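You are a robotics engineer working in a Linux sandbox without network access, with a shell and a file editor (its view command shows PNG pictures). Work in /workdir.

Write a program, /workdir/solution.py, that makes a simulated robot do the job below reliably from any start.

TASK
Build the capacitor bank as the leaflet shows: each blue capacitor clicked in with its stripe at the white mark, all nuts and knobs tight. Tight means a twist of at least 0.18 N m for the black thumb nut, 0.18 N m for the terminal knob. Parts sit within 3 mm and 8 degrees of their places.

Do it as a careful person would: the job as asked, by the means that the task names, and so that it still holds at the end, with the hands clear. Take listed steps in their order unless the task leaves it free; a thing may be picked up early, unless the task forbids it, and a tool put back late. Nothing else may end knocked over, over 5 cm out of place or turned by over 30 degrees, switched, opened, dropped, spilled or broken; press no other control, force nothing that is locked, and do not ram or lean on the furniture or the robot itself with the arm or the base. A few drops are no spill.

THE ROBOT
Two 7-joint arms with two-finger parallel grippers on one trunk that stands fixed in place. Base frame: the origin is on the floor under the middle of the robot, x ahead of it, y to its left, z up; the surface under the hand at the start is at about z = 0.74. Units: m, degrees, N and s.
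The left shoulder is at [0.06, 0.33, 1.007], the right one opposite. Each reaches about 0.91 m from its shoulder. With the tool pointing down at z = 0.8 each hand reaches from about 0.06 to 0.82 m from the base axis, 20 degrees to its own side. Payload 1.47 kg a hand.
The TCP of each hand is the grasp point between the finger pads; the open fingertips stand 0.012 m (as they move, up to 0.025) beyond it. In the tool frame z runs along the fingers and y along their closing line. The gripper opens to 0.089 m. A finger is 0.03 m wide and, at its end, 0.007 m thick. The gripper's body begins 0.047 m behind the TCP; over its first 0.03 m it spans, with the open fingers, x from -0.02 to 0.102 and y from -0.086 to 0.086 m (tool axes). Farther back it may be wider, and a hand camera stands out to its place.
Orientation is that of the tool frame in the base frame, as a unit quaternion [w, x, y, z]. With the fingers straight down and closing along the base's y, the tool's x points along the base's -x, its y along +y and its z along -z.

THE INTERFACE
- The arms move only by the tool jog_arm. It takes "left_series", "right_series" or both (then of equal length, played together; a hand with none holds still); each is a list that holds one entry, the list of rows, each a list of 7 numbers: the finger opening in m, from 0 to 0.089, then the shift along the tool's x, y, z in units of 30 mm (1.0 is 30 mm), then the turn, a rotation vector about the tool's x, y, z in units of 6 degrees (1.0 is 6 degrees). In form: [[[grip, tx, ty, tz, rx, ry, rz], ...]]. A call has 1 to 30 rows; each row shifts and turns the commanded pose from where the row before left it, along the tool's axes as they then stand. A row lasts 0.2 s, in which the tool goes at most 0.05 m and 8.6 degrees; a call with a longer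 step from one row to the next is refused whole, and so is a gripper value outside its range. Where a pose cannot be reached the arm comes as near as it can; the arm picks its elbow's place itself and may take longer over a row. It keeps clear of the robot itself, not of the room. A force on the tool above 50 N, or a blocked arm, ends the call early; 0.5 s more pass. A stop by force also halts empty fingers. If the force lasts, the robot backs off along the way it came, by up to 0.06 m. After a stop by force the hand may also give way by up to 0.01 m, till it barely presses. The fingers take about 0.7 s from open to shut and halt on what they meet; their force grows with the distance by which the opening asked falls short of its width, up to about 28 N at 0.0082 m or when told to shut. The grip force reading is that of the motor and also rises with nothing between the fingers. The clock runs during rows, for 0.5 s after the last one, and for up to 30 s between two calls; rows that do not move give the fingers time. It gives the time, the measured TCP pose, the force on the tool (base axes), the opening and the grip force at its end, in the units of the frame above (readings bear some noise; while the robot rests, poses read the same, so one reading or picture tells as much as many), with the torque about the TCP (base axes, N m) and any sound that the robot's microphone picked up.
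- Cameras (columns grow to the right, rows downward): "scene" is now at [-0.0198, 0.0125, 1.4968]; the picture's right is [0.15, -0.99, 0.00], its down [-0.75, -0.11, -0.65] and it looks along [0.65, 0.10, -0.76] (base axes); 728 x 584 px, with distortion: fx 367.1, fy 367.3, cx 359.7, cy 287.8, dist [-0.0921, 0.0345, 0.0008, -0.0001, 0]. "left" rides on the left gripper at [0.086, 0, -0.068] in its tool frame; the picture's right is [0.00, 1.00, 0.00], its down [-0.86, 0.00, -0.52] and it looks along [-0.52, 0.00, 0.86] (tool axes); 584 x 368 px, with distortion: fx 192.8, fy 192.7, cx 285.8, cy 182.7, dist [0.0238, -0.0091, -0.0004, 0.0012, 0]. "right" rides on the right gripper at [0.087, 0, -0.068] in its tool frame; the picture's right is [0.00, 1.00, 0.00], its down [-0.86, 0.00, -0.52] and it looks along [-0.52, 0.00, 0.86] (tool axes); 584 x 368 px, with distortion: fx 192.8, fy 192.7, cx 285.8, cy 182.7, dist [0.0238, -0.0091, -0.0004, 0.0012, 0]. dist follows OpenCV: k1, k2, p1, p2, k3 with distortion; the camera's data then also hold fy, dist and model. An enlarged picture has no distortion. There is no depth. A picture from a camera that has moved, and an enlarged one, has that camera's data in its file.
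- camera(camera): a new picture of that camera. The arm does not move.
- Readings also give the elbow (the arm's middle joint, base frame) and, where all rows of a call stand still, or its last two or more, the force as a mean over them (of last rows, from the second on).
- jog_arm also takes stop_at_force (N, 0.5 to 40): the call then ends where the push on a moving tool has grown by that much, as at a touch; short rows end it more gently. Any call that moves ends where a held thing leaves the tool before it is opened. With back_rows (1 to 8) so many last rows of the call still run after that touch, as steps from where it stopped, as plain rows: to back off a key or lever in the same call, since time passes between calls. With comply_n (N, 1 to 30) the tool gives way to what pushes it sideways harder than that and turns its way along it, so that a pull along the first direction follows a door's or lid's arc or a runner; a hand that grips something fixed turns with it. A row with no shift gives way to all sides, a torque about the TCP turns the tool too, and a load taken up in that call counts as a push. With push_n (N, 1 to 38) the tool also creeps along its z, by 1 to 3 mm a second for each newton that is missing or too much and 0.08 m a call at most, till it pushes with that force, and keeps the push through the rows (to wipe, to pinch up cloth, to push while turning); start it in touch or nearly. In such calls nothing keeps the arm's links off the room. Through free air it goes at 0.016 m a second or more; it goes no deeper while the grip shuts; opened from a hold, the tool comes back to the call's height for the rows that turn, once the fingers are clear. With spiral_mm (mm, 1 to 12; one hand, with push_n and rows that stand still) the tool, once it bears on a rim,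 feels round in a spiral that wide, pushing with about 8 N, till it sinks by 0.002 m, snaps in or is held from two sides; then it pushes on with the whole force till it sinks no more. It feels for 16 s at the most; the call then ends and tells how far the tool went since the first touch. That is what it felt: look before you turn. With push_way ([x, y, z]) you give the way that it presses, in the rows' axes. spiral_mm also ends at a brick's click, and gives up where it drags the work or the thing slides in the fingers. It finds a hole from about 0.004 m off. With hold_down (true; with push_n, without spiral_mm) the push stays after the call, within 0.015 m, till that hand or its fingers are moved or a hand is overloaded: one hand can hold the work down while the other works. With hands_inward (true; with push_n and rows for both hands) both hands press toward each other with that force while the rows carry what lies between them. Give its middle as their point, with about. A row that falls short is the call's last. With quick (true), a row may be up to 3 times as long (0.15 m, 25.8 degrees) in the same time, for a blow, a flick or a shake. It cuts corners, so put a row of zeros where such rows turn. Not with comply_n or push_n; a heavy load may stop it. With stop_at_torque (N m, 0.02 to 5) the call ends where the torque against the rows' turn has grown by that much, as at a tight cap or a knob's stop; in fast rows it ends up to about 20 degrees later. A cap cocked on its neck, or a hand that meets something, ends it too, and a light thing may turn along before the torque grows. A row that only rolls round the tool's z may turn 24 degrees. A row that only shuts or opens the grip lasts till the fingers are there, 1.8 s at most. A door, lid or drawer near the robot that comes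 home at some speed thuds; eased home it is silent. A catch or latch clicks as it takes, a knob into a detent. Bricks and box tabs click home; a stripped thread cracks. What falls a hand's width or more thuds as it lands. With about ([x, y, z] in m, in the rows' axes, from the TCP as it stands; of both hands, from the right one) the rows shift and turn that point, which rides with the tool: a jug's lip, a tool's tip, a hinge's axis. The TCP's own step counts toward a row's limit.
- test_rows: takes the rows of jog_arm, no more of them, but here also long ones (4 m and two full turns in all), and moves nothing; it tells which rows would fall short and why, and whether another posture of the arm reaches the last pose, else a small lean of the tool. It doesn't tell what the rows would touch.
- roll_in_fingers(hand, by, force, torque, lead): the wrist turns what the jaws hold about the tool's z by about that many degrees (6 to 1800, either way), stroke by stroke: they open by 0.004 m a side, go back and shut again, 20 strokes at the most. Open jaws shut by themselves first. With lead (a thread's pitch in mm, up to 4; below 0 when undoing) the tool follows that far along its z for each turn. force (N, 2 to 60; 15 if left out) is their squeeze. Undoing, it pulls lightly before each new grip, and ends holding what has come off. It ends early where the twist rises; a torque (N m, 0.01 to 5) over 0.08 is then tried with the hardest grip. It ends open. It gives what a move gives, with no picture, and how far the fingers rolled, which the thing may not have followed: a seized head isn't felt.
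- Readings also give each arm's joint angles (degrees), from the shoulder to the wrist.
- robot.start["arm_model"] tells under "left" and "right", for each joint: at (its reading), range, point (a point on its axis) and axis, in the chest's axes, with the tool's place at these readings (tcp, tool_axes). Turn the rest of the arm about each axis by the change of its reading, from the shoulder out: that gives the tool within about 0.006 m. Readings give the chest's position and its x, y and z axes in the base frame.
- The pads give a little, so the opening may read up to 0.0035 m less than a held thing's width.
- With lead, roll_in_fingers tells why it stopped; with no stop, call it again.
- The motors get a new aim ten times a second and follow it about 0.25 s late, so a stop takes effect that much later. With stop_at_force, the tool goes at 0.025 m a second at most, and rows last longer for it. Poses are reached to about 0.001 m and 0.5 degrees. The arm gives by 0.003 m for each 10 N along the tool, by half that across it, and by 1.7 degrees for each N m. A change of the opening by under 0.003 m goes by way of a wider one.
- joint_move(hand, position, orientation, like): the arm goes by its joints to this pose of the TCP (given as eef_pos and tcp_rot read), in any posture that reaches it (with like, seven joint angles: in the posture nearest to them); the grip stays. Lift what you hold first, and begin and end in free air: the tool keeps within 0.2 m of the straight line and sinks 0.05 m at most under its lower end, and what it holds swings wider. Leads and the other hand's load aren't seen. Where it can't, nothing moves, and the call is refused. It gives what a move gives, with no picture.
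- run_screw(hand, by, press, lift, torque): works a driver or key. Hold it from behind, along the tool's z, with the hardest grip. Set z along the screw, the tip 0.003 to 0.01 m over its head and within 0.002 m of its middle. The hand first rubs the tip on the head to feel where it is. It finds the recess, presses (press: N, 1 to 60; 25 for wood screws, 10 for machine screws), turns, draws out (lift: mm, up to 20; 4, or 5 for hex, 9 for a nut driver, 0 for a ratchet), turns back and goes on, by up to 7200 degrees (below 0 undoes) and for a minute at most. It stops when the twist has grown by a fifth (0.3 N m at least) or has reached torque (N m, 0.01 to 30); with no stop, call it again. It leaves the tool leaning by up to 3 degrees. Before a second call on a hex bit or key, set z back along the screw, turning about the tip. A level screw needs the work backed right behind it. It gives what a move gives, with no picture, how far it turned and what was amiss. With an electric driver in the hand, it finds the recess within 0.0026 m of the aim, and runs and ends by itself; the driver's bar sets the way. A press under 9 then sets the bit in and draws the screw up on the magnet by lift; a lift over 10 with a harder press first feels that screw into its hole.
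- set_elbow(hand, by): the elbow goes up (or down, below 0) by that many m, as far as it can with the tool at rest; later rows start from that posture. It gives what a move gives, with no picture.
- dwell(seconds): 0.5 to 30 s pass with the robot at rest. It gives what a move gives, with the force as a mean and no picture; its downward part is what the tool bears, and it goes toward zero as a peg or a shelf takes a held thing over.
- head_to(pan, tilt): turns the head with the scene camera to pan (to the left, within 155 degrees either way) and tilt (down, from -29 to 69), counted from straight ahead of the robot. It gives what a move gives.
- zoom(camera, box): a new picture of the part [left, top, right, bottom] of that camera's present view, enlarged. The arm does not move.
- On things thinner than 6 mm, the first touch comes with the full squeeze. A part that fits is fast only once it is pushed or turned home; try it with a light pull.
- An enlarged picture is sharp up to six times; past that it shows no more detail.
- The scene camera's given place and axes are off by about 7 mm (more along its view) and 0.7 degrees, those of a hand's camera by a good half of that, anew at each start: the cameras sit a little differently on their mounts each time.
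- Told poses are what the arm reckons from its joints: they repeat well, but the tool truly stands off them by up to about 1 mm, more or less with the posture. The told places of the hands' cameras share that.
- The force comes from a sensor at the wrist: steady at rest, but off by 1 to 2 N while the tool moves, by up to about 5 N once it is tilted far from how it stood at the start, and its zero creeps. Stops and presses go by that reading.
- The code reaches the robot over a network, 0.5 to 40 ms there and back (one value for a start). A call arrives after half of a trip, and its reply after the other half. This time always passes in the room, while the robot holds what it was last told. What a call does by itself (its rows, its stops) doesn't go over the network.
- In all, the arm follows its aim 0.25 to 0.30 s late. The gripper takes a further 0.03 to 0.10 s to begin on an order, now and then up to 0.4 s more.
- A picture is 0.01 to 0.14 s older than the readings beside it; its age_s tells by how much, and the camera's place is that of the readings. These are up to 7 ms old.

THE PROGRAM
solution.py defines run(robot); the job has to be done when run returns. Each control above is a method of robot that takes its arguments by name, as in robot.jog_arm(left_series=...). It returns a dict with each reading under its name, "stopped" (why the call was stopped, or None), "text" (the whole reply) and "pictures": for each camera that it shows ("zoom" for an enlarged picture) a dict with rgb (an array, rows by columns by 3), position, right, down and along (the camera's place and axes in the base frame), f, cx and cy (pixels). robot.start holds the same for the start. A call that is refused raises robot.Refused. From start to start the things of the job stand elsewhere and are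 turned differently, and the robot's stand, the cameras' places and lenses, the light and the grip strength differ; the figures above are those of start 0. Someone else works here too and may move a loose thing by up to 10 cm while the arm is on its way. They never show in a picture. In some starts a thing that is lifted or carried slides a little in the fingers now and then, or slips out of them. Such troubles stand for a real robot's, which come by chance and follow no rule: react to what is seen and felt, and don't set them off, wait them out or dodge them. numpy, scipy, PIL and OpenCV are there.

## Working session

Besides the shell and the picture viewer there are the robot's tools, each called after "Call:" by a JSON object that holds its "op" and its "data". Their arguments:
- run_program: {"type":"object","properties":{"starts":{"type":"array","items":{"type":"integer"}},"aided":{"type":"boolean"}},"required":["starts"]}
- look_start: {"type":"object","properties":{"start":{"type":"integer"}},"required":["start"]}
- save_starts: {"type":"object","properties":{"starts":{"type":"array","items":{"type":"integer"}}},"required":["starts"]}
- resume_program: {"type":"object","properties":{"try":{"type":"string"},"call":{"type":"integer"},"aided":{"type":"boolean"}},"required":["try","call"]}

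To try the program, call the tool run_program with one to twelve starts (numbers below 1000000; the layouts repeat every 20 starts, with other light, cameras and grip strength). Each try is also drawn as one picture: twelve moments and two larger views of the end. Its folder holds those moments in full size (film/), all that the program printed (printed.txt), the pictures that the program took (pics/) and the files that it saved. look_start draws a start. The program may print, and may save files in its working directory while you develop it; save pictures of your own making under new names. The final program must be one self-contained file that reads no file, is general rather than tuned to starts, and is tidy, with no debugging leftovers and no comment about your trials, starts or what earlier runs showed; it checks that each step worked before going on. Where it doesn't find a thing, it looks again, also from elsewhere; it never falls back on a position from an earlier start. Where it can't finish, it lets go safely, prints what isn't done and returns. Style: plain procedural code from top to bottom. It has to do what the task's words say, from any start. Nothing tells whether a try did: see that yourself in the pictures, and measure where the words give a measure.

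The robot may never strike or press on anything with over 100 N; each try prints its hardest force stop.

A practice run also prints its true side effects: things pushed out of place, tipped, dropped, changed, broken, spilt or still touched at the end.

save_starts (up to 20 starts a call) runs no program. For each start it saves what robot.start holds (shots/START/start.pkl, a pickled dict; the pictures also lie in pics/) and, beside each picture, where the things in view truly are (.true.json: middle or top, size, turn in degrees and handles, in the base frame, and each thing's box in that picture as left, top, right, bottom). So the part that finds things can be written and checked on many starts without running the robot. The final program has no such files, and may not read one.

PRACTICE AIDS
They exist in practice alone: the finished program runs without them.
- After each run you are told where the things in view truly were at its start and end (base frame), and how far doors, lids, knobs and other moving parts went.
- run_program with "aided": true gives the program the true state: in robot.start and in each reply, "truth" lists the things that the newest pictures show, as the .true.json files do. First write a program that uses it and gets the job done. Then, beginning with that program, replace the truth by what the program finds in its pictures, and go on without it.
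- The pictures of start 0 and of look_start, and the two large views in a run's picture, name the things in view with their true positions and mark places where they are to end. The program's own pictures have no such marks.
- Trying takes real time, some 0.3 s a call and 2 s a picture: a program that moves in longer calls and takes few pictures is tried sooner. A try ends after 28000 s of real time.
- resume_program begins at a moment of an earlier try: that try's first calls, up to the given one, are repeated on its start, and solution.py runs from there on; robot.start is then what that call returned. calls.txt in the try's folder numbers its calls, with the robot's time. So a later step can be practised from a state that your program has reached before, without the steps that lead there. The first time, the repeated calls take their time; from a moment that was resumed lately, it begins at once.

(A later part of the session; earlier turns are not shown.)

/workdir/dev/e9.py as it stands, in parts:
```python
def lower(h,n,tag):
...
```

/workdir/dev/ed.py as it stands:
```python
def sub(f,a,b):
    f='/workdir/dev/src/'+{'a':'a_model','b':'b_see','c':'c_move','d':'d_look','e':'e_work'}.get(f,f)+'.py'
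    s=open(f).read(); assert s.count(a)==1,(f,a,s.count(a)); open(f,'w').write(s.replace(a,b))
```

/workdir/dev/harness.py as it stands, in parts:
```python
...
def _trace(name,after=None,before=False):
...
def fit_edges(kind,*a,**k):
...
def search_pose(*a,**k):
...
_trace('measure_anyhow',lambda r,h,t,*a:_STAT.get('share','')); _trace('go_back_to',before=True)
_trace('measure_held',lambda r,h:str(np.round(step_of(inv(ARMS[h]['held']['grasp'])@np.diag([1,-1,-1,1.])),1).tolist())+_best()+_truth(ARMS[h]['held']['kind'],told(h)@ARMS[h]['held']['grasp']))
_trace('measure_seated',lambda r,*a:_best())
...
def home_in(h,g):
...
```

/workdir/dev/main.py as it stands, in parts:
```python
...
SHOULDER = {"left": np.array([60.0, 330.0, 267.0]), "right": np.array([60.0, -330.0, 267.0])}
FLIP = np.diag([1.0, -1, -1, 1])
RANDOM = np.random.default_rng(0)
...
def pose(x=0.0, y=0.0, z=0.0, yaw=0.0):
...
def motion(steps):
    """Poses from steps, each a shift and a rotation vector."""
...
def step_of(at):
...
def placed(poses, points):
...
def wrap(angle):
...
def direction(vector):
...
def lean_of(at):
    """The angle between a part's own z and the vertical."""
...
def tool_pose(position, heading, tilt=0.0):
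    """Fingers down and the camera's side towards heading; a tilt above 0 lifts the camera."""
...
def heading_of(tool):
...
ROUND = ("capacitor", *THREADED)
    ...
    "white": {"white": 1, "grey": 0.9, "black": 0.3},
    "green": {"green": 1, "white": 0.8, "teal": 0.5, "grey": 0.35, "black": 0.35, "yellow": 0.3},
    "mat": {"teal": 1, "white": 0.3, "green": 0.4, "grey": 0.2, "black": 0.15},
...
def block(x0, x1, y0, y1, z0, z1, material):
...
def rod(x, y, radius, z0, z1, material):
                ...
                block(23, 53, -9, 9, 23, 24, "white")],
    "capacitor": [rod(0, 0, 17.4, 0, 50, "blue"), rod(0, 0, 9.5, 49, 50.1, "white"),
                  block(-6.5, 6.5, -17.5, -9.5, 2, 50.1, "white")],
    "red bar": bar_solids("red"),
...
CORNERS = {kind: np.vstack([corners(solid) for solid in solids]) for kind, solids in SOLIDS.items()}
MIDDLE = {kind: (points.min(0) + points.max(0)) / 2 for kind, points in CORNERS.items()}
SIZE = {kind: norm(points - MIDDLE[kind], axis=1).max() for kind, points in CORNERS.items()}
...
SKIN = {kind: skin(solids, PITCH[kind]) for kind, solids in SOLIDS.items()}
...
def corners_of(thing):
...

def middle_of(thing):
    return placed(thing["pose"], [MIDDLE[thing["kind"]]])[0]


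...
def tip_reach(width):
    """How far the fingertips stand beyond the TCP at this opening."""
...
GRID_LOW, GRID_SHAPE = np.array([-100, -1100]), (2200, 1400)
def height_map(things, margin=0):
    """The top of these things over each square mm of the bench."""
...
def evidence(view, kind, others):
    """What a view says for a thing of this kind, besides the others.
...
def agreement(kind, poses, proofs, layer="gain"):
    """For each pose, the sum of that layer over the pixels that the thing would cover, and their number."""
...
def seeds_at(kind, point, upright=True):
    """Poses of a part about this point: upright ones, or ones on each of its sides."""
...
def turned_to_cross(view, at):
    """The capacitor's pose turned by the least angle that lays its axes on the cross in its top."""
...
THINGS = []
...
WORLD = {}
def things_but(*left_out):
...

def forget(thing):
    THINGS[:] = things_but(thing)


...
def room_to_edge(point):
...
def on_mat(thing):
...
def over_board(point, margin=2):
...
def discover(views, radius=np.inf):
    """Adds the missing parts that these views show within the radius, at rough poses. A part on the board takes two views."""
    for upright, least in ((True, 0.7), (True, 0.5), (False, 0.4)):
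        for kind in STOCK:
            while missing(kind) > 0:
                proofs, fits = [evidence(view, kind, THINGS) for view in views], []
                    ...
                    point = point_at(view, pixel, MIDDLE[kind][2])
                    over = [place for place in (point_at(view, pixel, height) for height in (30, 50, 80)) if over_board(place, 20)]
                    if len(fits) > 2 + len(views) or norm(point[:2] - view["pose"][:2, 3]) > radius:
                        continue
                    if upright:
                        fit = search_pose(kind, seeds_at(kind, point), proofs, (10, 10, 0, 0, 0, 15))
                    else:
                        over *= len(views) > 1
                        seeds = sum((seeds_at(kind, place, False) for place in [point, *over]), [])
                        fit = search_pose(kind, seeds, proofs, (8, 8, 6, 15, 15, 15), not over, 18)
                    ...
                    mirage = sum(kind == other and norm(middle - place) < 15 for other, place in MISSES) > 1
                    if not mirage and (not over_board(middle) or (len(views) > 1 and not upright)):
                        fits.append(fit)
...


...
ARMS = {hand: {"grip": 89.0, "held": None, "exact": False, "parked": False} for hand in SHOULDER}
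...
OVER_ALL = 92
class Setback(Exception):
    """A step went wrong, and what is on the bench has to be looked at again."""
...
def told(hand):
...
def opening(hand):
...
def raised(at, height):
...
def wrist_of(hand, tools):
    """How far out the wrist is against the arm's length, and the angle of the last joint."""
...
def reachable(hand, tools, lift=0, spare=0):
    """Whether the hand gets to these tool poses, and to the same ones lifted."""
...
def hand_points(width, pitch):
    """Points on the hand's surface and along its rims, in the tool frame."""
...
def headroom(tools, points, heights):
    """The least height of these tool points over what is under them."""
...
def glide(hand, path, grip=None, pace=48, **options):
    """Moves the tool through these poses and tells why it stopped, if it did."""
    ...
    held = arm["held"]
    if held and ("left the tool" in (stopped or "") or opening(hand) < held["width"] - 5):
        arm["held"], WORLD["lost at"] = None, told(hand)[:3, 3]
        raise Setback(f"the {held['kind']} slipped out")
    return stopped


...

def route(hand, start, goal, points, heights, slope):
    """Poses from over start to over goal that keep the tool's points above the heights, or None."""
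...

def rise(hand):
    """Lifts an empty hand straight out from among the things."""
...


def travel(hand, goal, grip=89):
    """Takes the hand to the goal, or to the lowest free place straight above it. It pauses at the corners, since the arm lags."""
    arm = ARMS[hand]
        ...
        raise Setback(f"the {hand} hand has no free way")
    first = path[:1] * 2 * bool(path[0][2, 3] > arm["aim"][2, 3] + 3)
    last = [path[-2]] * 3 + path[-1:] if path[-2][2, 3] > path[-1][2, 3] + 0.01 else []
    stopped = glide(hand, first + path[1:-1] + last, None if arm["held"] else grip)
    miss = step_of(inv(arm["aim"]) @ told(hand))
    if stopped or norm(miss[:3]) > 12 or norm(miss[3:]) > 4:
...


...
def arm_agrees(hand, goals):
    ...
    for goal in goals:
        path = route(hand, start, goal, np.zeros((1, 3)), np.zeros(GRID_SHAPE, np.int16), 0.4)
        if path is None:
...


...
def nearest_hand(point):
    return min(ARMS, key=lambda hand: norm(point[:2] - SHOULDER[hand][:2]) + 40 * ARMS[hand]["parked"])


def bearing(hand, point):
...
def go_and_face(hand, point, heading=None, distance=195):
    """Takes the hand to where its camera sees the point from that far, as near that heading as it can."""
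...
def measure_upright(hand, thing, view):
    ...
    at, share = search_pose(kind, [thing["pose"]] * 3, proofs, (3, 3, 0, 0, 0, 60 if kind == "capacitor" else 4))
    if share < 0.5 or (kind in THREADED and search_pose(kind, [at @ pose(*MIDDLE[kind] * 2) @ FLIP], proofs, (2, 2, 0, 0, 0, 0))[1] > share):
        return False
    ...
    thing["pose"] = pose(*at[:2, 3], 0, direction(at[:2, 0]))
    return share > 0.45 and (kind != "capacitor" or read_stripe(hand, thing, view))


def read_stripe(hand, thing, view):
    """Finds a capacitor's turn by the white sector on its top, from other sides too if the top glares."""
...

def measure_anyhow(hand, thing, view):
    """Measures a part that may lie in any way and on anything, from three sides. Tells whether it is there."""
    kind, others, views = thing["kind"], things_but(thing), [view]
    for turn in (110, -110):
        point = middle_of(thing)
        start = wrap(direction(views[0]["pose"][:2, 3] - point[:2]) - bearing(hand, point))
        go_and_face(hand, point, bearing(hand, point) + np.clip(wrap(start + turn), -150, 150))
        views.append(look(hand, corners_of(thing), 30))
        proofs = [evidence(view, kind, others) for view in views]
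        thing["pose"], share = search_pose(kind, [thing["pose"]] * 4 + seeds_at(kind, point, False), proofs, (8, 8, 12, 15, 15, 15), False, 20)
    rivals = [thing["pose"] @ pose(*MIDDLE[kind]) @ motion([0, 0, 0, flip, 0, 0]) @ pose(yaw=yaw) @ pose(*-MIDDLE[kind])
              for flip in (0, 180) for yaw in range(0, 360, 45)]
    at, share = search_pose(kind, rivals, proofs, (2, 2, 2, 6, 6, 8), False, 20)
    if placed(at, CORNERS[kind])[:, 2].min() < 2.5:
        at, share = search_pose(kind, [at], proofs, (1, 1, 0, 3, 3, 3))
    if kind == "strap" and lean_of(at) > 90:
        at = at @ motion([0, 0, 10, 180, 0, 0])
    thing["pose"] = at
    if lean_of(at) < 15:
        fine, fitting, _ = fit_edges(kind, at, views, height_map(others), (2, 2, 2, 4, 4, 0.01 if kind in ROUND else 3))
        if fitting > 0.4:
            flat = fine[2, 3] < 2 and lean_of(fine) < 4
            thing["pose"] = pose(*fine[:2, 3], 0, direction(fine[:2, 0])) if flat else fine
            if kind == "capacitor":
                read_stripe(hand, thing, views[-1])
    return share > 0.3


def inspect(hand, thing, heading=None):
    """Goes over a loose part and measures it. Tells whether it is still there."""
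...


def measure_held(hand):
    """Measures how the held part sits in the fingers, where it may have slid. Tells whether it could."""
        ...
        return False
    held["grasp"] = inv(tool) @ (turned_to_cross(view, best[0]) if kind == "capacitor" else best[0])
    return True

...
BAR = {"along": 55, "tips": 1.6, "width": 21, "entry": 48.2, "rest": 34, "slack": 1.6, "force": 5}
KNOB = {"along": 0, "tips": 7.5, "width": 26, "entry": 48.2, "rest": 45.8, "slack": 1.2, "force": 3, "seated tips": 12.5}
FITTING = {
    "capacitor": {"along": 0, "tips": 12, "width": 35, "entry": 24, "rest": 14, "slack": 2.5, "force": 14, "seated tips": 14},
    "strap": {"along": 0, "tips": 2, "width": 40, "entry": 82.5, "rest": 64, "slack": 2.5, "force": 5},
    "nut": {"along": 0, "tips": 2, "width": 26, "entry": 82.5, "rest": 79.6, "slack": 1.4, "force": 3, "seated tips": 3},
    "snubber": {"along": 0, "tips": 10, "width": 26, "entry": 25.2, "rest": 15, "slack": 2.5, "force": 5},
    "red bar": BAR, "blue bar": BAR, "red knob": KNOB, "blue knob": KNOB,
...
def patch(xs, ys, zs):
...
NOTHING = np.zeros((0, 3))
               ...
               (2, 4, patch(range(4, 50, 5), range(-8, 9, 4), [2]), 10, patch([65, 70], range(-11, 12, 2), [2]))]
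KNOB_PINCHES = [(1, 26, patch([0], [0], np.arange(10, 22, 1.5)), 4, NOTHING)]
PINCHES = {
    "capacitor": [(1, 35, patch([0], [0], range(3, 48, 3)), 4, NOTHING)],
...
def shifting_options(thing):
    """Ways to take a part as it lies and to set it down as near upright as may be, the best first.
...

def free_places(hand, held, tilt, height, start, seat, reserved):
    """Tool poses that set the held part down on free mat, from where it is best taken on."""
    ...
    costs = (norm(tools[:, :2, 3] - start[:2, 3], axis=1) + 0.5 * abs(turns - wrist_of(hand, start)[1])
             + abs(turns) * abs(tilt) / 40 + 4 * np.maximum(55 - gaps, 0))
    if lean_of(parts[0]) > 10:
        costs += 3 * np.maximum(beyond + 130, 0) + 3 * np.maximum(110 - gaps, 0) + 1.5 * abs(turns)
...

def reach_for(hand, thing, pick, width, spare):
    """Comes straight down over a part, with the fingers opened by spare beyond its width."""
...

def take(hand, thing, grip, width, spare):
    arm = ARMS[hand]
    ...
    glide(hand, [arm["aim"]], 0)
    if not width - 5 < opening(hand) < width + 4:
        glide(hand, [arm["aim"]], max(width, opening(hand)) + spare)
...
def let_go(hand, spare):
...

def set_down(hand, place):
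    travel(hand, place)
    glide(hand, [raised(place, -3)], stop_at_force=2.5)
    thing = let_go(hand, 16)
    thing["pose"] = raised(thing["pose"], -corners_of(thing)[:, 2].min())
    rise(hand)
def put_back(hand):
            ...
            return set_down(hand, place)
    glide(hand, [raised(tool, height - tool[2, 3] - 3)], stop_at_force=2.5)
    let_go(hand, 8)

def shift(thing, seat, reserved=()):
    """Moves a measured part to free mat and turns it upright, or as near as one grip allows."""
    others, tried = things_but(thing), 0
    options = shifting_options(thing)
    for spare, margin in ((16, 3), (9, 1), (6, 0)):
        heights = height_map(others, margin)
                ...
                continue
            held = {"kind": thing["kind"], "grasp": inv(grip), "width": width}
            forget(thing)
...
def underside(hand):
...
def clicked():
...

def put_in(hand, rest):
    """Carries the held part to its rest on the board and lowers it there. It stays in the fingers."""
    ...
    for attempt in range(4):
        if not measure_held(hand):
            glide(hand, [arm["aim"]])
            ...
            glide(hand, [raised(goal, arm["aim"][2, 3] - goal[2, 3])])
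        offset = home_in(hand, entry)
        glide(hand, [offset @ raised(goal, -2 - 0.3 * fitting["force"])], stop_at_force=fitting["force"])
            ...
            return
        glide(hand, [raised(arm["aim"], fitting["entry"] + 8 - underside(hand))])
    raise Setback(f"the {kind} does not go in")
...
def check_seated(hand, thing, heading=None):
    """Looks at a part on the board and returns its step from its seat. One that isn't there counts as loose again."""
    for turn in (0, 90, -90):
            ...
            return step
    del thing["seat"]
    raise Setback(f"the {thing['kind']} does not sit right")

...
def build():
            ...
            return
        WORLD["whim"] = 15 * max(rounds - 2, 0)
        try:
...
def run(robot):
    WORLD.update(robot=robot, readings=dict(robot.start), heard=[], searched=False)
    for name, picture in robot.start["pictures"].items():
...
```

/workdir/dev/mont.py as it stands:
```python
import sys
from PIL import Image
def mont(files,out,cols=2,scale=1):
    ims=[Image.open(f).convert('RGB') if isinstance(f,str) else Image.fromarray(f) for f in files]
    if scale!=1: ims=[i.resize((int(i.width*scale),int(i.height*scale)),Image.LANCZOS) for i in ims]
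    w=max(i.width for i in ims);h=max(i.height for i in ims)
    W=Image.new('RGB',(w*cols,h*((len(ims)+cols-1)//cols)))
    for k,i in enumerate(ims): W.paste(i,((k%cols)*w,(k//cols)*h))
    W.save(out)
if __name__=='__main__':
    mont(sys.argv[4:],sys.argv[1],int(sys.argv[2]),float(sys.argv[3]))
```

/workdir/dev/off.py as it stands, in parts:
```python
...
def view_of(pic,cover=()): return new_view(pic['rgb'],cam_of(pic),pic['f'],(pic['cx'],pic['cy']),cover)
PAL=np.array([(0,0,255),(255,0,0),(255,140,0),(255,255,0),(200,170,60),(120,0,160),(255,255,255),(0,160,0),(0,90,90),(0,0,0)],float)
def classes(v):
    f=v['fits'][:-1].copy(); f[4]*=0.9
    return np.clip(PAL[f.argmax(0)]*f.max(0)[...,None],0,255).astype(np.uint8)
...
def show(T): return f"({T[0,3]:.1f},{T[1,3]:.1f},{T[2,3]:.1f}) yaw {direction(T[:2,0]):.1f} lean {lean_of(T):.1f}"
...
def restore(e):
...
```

View /workdir/pics/a.png

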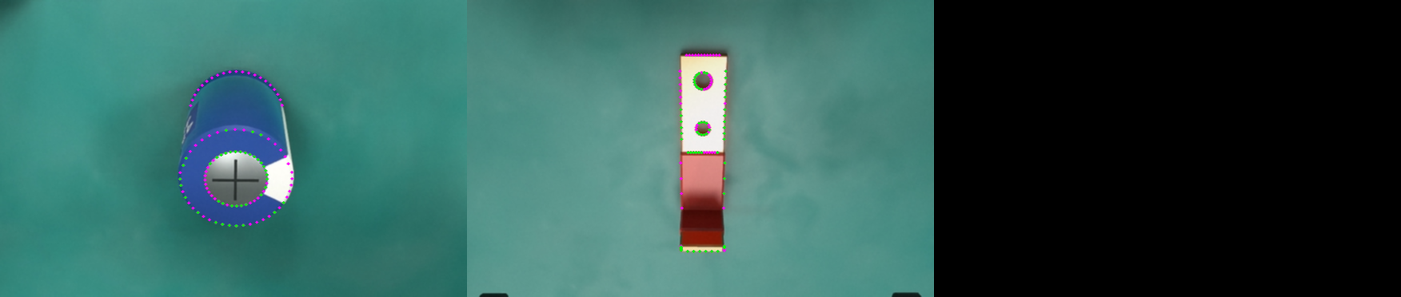

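```bash
cd /workdir/dev; cat > /tmp/e.py <<'EOF'
from ed import sub
def between(f,a,b,new):
    f='src/'+f+'.py'; s=open(f).read(); i=s.index(a); j=s.index(b,i); open(f,'w').write(s[:i]+new+s[j:])
# model
sub('a','''    "green": {''','''    "metal": dict.fromkeys(("white", "grey", "black", "green", "teal"), 1),
    "green": {''')
sub('a','''rod(0, 0, 9.5, 49, 50.1, "white"),
                  block(-6.5, 6.5, -17.5, -9.5, 2, 50.1, "white")]''','''rod(0, 0, 9.5, 49, 50.1, "metal"),
                  block(-6.5, 6.5, -17.5, -9.5, 7, 50.1, "white")]''')
# discovery
sub('b','''    """Adds the missing parts that these views show within the radius, at rough poses. A part on the board takes two views."""''',
'''    """Adds the missing parts that these views show within the radius, at rough poses.

    Once a part has slipped, what shows in line with the board may lie on it, and takes two views.
    """''')
sub('b','''for height in (30, 50, 80)) if over_board(place, 20)]
                    if len(fits) > 2 + len(views) or norm(point[:2] - view["pose"][:2, 3]) > radius:
                        continue
''','''for height in (30, 55, 85))
                            if WORLD["slipped"] and over_board(place, 5)]
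                    if (len(fits) > 2 + len(views) or norm(point[:2] - view["pose"][:2, 3]) > radius
                            or over and (upright or len(views) < 2)):
                        continue
''')
sub('b','''                        over *= len(views) > 1
''','')
sub('b','''if not mirage and (not over_board(middle) or (len(views) > 1 and not upright)):''','''if not mirage and (over or not over_board(middle)):''')
sub('e','heard=[], searched=False)','heard=[], searched=False, slipped=False)')
sub('c','''opening(hand) < held["width"] - 5):
        arm["held"], WORLD["lost at"] = None, told(hand)[:3, 3]
''','''opening(hand) < 0.45 * held["width"]):
        arm["held"], WORLD["lost at"], WORLD["slipped"] = None, told(hand)[:3, 3], True
''')
sub('e','''    del thing["seat"]
    raise Setback(f"the {thing['kind']} does not sit right")''','''    forget(thing)
    WORLD["lost at"], WORLD["slipped"] = middle_of(thing), True
    raise Setback(f"the {thing['kind']} does not sit right")''')
sub('e','''One that isn't there counts as loose again.''','''One that isn't there has to be looked for.''')
sub('d','''+ 40 * ARMS[hand]["parked"])''','''+ 120 * ARMS[hand]["parked"])''')
sub('d','''return share > 0.45 and (kind != "capacitor"''','''return share > 0.35 and (kind != "capacitor"''')
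between('d_look','def measure_anyhow','def inspect','''def measure_anyhow(hand, thing, view):
    """Measures a part that may lie in any way and on anything, from three sides. Tells whether it is there."""
    kind, others, views = thing["kind"], things_but(thing), [view]
    for turn in (110, -110):
        point, axis = middle_of(thing), thing["pose"][:3, 2]
        start = wrap(direction(views[0]["pose"][:2, 3] - point[:2]) - bearing(hand, point))
        endwise = kind == "capacitor" and abs(axis[2]) < 0.5 and not over_board(point)
        go_and_face(hand, point, direction(turn * axis) + 15 if endwise else bearing(hand, point) + np.clip(wrap(start + turn), -150, 150))
        views.append(look(hand, corners_of(thing), 30))
        proofs = [evidence(view, kind, others) for view in views]
        at, _ = search_pose(kind, [thing["pose"]] * 4 + seeds_at(kind, point, False), proofs, (8, 8, 12, 15, 15, 15), False, 20)
        thing["pose"] = turned_about(kind, at, 180 * (at[:3, 2] @ axis < 0), 0)
    at, share = max((search_pose(kind, [turned_about(kind, at, flip, yaw) for yaw in range(0, 360, 45)], proofs, (2, 2, 2, 6, 6, 8), False, 18)
                     for flip in (0, 180)), key=lambda fit: agreement(kind, fit[0][None], proofs)[0])
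    if placed(at, CORNERS[kind])[:, 2].min() < 2.5:
        at, share = search_pose(kind, [at], proofs, (1, 1, 0, 3, 3, 3))
    if kind == "strap" and lean_of(at) > 90:
        at = turned_about(kind, at, 180, 0)
    if lean_of(at) < 15:
        fine, fitting, _ = fit_edges(kind, at, views, height_map(others), (2, 2, 2, 4, 4, 0.01 if kind in ROUND else 3))
        at = fine if fitting > 0.3 else at
    thing["pose"] = pose(*at[:2, 3], 0, direction(at[:2, 0])) if at[2, 3] < 2.5 and lean_of(at) < 4 else at
    if kind == "capacitor" and lean_of(at) < 15 and share > 0.3:
        read_stripe(hand, thing, views[-1])
    return share > 0.3


''')
sub('a','''def middle_of(thing):''','''def turned_about(kind, at, flip, yaw):
    """A part's pose after turns about its x and then its z, through its middle."""
    return at @ pose(*MIDDLE[kind]) @ motion([0, 0, 0, flip, 0, 0]) @ pose(yaw=yaw) @ pose(*-MIDDLE[kind])


def middle_of(thing):''')
sub('d','''[at @ pose(*MIDDLE[kind] * 2) @ FLIP]''','''[turned_about(kind, at, 180, 0)]''')
between('d_look','def measure_held','    held["grasp"] = inv(tool) @ (turned','''def measure_held(hand, least_slide):
    """Measures how the held part sits in the fingers, and tells whether it could. A smaller slide than the least counts as none."""
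    held, tool = ARMS[hand]["held"], told(hand)
    kind, at = held["kind"], told(hand) @ held["grasp"]
    view = look(hand, np.vstack([placed(raised(at, slide), CORNERS[kind]) for slide in (0, -12)]), 3)
    view["open"][:] = 1
    doubt = np.array([1.5, 1, 3, 0.2, 1.5, 0.01 if kind in ROUND else 1.5])
    flat, best = np.zeros(GRID_SHAPE, np.int16), (None, 0, None)
    for pitch, slide in itertools.product((0, 5, -5), (0, 3, 6, 9, 12, 15, 18, -3)):
        start = tool @ motion([0, 0, slide, 0, pitch, 0]) @ held["grasp"]
        best = max(best, fit_edges(kind, start, [view], flat, doubt, tool[:3, :3], (2, 1, 0.6, 0.6)), key=lambda fit: fit[1])
        if best[1] > 0.75 or (slide == -3 and best[1] > 0.5):
            break
    if best[1] < 0.35:
        return False
    found, middle = best[0], placed(best[0], [MIDDLE[kind]])[0]
    slide, ray = (middle - placed(at, [MIDDLE[kind]])[0]) @ tool[:3, 2], middle - view["pose"][:3, 3]
    if abs(slide) < least_slide:
        found = pose(*-ray * slide / (ray @ tool[:3, 2])) @ found
''')
sub('d','''inv(tool) @ (turned_to_cross(view, best[0]) if kind == "capacitor" else best[0])''','''inv(tool) @ (turned_to_cross(view, found) if kind == "capacitor" else found)''')
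# routes
between('c_move','def route','def rise','''def route(hand, start, goal, points, heights, carrying=False):
    """Poses from over start to over goal that keep the tool's points above the heights, or None.

    A carried part goes round things rather than over them, and keeps away from the bench's edges.
    """
    leans = [step_of(inv(tool_pose((0, 0, 0), heading_of(end))) @ end)[3:] for end in (start, goal)]
    turn, (first, last) = wrap(heading_of(goal) - heading_of(start)), (start[:2, 3], goal[:2, 3])
    joint = WORLD["readings"][hand + "_joint angles"][6] * np.sign(SHOULDER[hand][1])
    vias = [(1 - pull) * (first + last) / 2 + pull * SHOULDER[hand][:2] for pull in (0, 0.2, 0.4)]
    vias += [last + 110 * pose(yaw=angle)[:2, 0] for angle in range(0, 360, 30) if carrying and norm(last - first) > 80]
    best = np.inf, None
    for via, spin, timing in itertools.product(vias, (turn, turn - np.copysign(360, turn)), range(4)):
        share = norm(via - first) / (norm(via - first) + norm(last - via) + 1e-6)
        keys = [[(*via, share)], [(*first, 1), (*via, 1)], [(*via, 0), (*via, 1)], [(*via, 0), (*last, 0)]][timing]
        keys = np.array([(*first, 0), *keys, (*last, 1)])
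        swing = np.hypot(spin, norm(leans[1] - leans[0])) * 5.7
        lengths = np.maximum(norm(np.diff(keys[:, :2], axis=0), axis=1), swing * np.diff(keys[:, 2])) + 1e-6
        if lengths.sum() > best[0]:
            continue
        along = np.cumsum([0] + [length / (4 * count) for length in lengths for count in [int(length / 44) + 1] for _ in range(4 * count)])
        x, y, share = (np.interp(along, np.r_[0, lengths.cumsum()], keys[:, k]) for k in range(3))
        zero = np.zeros((len(along), 3))
        tools = (motion(np.c_[x, y, zero, heading_of(start) + spin * share]) @ tool_pose((0, 0, 0), 0)
                 @ motion(np.c_[zero, leans[0] + np.outer(share, leans[1] - leans[0])]))
        turns = np.unwrap(wrist_of(hand, raised(tools, start[2, 3]))[1], period=360)
        turns += 360 * round((joint - turns[0]) / 360) * (abs(turns[0]) > 160)
        if abs(turns).max() > max(166, abs(turns[0]) + 3):
            continue
        need = -headroom(tools, points, heights)
        end = max(need[-1], goal[2, 3])
        need = np.where(abs(along[:, None] - along) < 30, need, -np.inf).max(1)
        need[0], need[-1] = max(need[0], start[2, 3]), max(need[-1], end)
        need = np.minimum(np.maximum.accumulate(need), np.maximum.accumulate(need[::-1])[::-1])
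        z = tools[:, 2, 3] = (need - (1 if carrying else 0.4) * abs(along[:, None] - along)).max(1)
        cost = along[-1] + 4 * (z.max() - max(start[2, 3], goal[2, 3]))
        if carrying:
            danger = (z - start[2, 3]) / 30 + np.maximum(90 - np.array([room_to_edge(spot) for spot in zip(x, y)]), 0) / 6
            cost += danger[1:] @ np.diff(along)
        if cost < best[0] and wrist_of(hand, tools)[0].max() < max(4, wrist_of(hand, start)[0]):
            best = cost, [*tools[::4], raised(goal, end - goal[2, 3])]
    return best[1]


def way_to(hand, start, goal, held=None, grip=89, others=THINGS):
    """An empty hand goes over everything; a held part is carried as low as is safe."""
    heights = height_map(others, 9)
    if held:
        points = np.vstack([hand_points(round(held["width"]), 12), placed(held["grasp"], SKIN[held["kind"]][:, :3])])
        return route(hand, start, goal, points, heights + 21, True)
    return route(hand, start, goal, hand_points(round(grip), 12), np.maximum(heights + 12, OVER_ALL))


def with_halts(start, path):
    """The path with halts at its corners, which the lagging arm would cut."""
    out, before = [], np.zeros(3)
    for at in path:
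        move = (at - start)[:3, 3]
        if norm(move) > 3:
            out += [start] * 2 * bool(move @ before < 0.6 * norm(move) * norm(before))
            before = move
        if not np.allclose(at, start, atol=0.01):
            out, start = out + [at], at
    return out + [path[-1]] * (not out)


''')
between('c_move','    first = path[:1] * 2','    miss = step_of','''    stopped = glide(hand, with_halts(arm["aim"], path), None if arm["held"] else grip)
''')
sub('c',' It pauses at the corners, since the arm lags."""','"""')
sub('c','np.zeros(GRID_SHAPE, np.int16), 0.4)','np.zeros(GRID_SHAPE, np.int16))')
# grips
sub('e','''KNOB_PINCHES = [(1, 26, patch([0], [0], np.arange(10, 22, 1.5)), 4, NOTHING)]
''','''KNOB_PINCHES = [(1, 26, patch([0], [0], np.arange(10, 22, 1.5)), 4, NOTHING)]
''')
between('e_work','def free_places','def free_places','''def plucking_options(thing):
    """Ways to take a part by any two opposite sides and to set it down as it hangs, the best first."""
    kind, options = thing["kind"], []
    points = np.vstack([SKIN[kind][::1 + len(SKIN[kind]) // 400, :3], CORNERS[kind]])
    span = int(SIZE[kind] / 4)
    shifts = np.array([(x, depth) for x in range(-4 * span, 4 * span + 1, 3) for depth in range(-2 * span, 2 * span + 6, 2)])
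    for heading, tilt in itertools.product(range(0, 360, 10), (0, 20, 40, 60, -20)):
        tool = tool_pose(middle_of(thing), heading, tilt)
        x, y, z = placed(inv(tool) @ thing["pose"], points).T
        beyond = np.maximum(abs(x - shifts[:, :1]) - 15, z - shifts[:, 1:])
        high, low, inner_high, inner_low = (np.where(beyond < rim, side * y, -1e3) for rim in (2.5, -2.5) for side in (1, -1))
        widths = high.max(1) + low.max(1)
        bearings = [(side >= side.max(1)[:, None] - 0.6) for side in (inner_high, inner_low)]
        one, other = (bearing @ np.c_[x, z] / bearing.sum(1)[:, None] for bearing in bearings)
        skew = norm(one - other, axis=1) / np.maximum(widths, 8)
        good = ((widths > 3) & (widths < 70) & (widths - inner_high.max(1) - inner_low.max(1) < 1.5)
                & (skew < 0.6) & (shifts[:, 1] - z.min() < 60))
        for k in np.flatnonzero(good):
            pick = tool @ pose(shifts[k, 0], (high[k].max() - low[k].max()) / 2, shifts[k, 1] - tip_reach(widths[k]))
            lowest = min(corners_of(thing)[:, 2].min(), placed(pick, hand_points(round(widths[k]), 12))[:, 2].min() - 2)
            cost = 100 * skew[k] + 1.5 * norm(one[k] + other[k]) + 0.5 * abs(tilt) + 4 * max(beyond[k, bearings[0][k]].min() + 8, 0)
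            options += [(cost + 40 * ARMS[hand]["parked"] + RANDOM.random() * WORLD["whim"], hand, widths[k],
                         inv(thing["pose"]) @ pick, tilt, pick[2, 3] - lowest) for hand in ARMS if reachable(hand, pick, 70)]
    return [option[1:] for option in sorted(options, key=lambda option: option[0])]


''')
sub('e','''             + abs(turns) * abs(tilt) / 40 + 4 * np.maximum(55 - gaps, 0))''','''             + abs(turns) * abs(tilt) / 40 + 4 * np.maximum(55 - gaps, 0)
             + 3 * np.maximum(110 - np.array([room_to_edge(part[:2, 3]) for part in parts]), 0))''')
between('e_work','def reach_for','def take','''def poised(thing, pick, width):
    """The pose just over a part from which the fingers go down to the pick in their own planes."""
    up = np.array([0, 0, 1]) - pick[2, 1] * pick[:3, 1]
    lift = corners_of(thing)[:, 2].max() + 6 - placed(pick, hand_points(round(width), 12))[:, 2].min()
    return pose(*up / up[2] * lift) @ pick


def reach_for(hand, thing, pick, width, spare):
    """Comes down over a part, with the fingers opened by spare beyond its width."""
    above = poised(thing, pick, width)
    travel(hand, above, width + spare)
    if on_mat(thing):
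        glide(hand, [above])
    glide(hand, [above, pick], stop_at_force=5)
    if told(hand)[2, 3] > pick[2, 3] + 2.5:
        raise Setback(f"a finger met something by the {thing['kind']}")


''')
sub('e','if not width - 5 < opening(hand) < width + 4:','if not 0.5 * width < opening(hand) < width + 5:')
sub('e','''    glide(hand, [raised(place, -3)], stop_at_force=2.5)
    thing = let_go(hand, 16)
''','''    lower(hand, place, 3)
    thing = let_go(hand, 16)
''')
sub('e','''    glide(hand, [raised(tool, height - tool[2, 3] - 3)], stop_at_force=2.5)
''','''    lower(hand, raised(tool, height - tool[2, 3]), 3)
''')
sub('e','''def set_down(hand, place):''','''def lower(hand, goal, force):
    """Lowers the held part till it bears with that force. After a touch the hand gives way, so it has to press on."""
    glide(hand, [goal], pace=3, stop_at_force=force)
    if not clicked():
        glide(hand, [ARMS[hand]["aim"]] * 6, push_n=force)


def set_down(hand, place):''')
between('e_work','    options = shifting_options(thing)\n','            held = {"kind": thing','''    options = shifting_options(thing)[:4000] + plucking_options(thing)[:2000]
    for spare, margin in ((16, 3), (9, 1), (5, 0)):
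        heights, tried = height_map(others, margin), 0
        for hand, width, grip, tilt, height in options:
            pick, points = thing["pose"] @ grip, hand_points(round(width + spare), 4)
            if headroom(pick, points, heights) < 0.5 or headroom(poised(thing, pick, width), points, heights) < 0.5:
                continue
''')
sub('e','    others, tried = things_but(thing), 0\n','    others = things_but(thing)\n')
between('e_work','        offset = home_in(hand, entry)','        glide(hand, [raised(arm["aim"], fitting["entry"] + 8','''        lower(hand, home_in(hand, entry) @ goal, fitting["force"])
        if not is_in(hand):
            measure_held(hand, 2)
        if attempt and not is_in(hand):
            glide(hand, [arm["aim"]] * 3, push_n=max(fitting["force"], 8), spiral_mm=3)
        if is_in(hand):
            return
''')
sub('e','''def put_in(hand, rest):''','''def is_in(hand):
    kind = ARMS[hand]["held"]["kind"]
    return clicked() if kind == "capacitor" else underside(hand) < FITTING[kind]["rest"] + FITTING[kind]["slack"]


def put_in(hand, rest):''')
sub('e','if not measure_held(hand):','if not measure_held(hand, 0 if attempt == 2 else 2):')
sub('e','"slack": 2.5, "force": 14,','"force": 17,')
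sub('e','"slack": 1.2, "force": 3','"slack": 1.2, "force": 4')
sub('e','"slack": 1.4, "force": 3','"slack": 1.4, "force": 4')
sub('e','''        WORLD["whim"] = 15''','''        WORLD["whim"] = 15''')
s=open('harness.py').read()
s=s.replace("_trace('measure_held',lambda r,h:","_trace('measure_held',lambda r,h,*a:")
open('harness.py','w').write(s)
s=open('off.py').read()
s=s.replace("(255,255,255),(0,160,0)","(255,255,255),(0,0,0),(0,160,0)").replace("f[4]*=0.9","f[4]*=0.9; f[7]=0")
s+="\nWORLD.update(slipped=False,whim=0,heard=[],readings={h+'_joint angles':[0]*7 for h in ARMS})\n"
open('off.py','w').write(s)
EOF
PYTHONPATH=. python3 /tmp/e.py && cat > t11.py <<'EOF'
from off import *
# t11.py run pic: plan a shift of the central part at that picture (things as at the next picture)
V=views(sys.argv[1]); i=int(sys.argv[2]); v=restore(V[i-1]); restore(V[i]); t=central(v); print(t['kind'],show(t['pose']))
t0=time.time(); a=shifting_options(t); t1=time.time(); b=plucking_options(t); print(len(a),t1-t0,len(b),time.time()-t1)
for name,opts in (('pinch',a),('pluck',b)):
  for spare,margin in ((16,3),(9,1),(5,0)):
    H=height_map(things_but(t),margin)
    ok=[k for k,o in enumerate(opts) if headroom(t['pose']@o[2],hand_points(round(o[1]+spare),4),H)>0.5]
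    print(name,spare,len(ok),[(k,opts[k][0],round(opts[k][1]),show(t['pose']@opts[k][2])) for k in ok[:2]])
EOF
python3 t11.py 025_start4 170; python3 t11.py 025_start3 64;  python3 t11.py 025_start4 140
```

```text
red knob (544.6,85.4,41.3) yaw -173.0 lean 122.1
2674 0.1252148151397705 14756 1.7240960597991943
pinch 16 0 []
pinch 9 0 []
pinch 5 0 []
pluck 16 12 [(5716, 'left', 30, '(552.4,96.6,58.5) yaw 10.0 lean 160.0'), (5717, 'left', 30, '(553.1,96.7,56.6) yaw 10.0 lean 160.0')]
pluck 9 48 [(3013, 'left', 30, '(549.6,96.1,57.4) yaw 10.0 lean 160.0'), (3159, 'left', 30, '(559.6,95.8,59.9) yaw 180.0 lean 180.0')]
pluck 5 127 [(79, 'left', 30, '(560.0,97.9,50.0) yaw 10.0 lean 180.0'), (80, 'left', 30, '(560.0,97.9,48.0) yaw 10.0 lean 180.0')]
capacitor (859.2,109.1,20.9) yaw 176.1 lean 93.7
150 0.13987469673156738 2286 3.018125295639038
pinch 16 0 []
pinch 9 0 []
pinch 5 0 []
pluck 16 629 [(432, 'left', 57, '(849.0,138.7,25.0) yaw -20.0 lean 140.0'), (445, 'left', 57, '(847.8,139.1,26.6) yaw -20.0 lean 140.0')]
pluck 9 636 [(433, 'left', 57, '(851.2,137.9,27.0) yaw -20.0 lean 140.0'), (445, 'left', 57, '(847.8,139.1,26.6) yaw -20.0 lean 140.0')]
pluck 5 637 [(433, 'left', 57, '(851.2,137.9,27.0) yaw -20.0 lean 140.0'), (445, 'left', 57, '(847.8,139.1,26.6) yaw -20.0 lean 140.0')]
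blue bar (575.3,-35.7,26.4) yaw -94.5 lean 21.9
1029 0.13444161415100098 8207 1.2755815982818604
pinch 16 963 [(0, 'right', 4, '(580.8,-111.0,31.2) yaw -3.0 lean 158.1'), (1, 'right', 4, '(575.0,-112.2,35.3) yaw -3.0 lean 158.1')]
pinch 9 986 [(0, 'right', 4, '(580.8,-111.0,31.2) yaw -3.0 lean 158.1'), (1, 'right', 4, '(575.0,-112.2,35.3) yaw -3.0 lean 158.1')]
pinch 5 1002 [(0, 'right', 4, '(580.8,-111.0,31.2) yaw -3.0 lean 158.1'), (1, 'right', 4, '(575.0,-112.2,35.3) yaw -3.0 lean 158.1')]
pluck 16 3086 [(214, 'right', 4, '(585.5,-112.0,55.8) yaw 170.0 lean 160.0'), (231, 'right', 4, '(552.0,-112.2,53.8) yaw 10.0 lean 180.0')]
pluck 9 3125 [(203, 'right', 23, '(571.9,-82.4,32.3) yaw -90.0 lean 180.0'), (214, 'right', 4, '(585.5,-112.0,55.8) yaw 170.0 lean 160.0')]
pluck 5 3141 [(203, 'right', 23, '(571.9,-82.4,32.3) yaw -90.0 lean 180.0'), (214, 'right', 4, '(585.5,-112.0,55.8) yaw 170.0 lean 160.0')]
```

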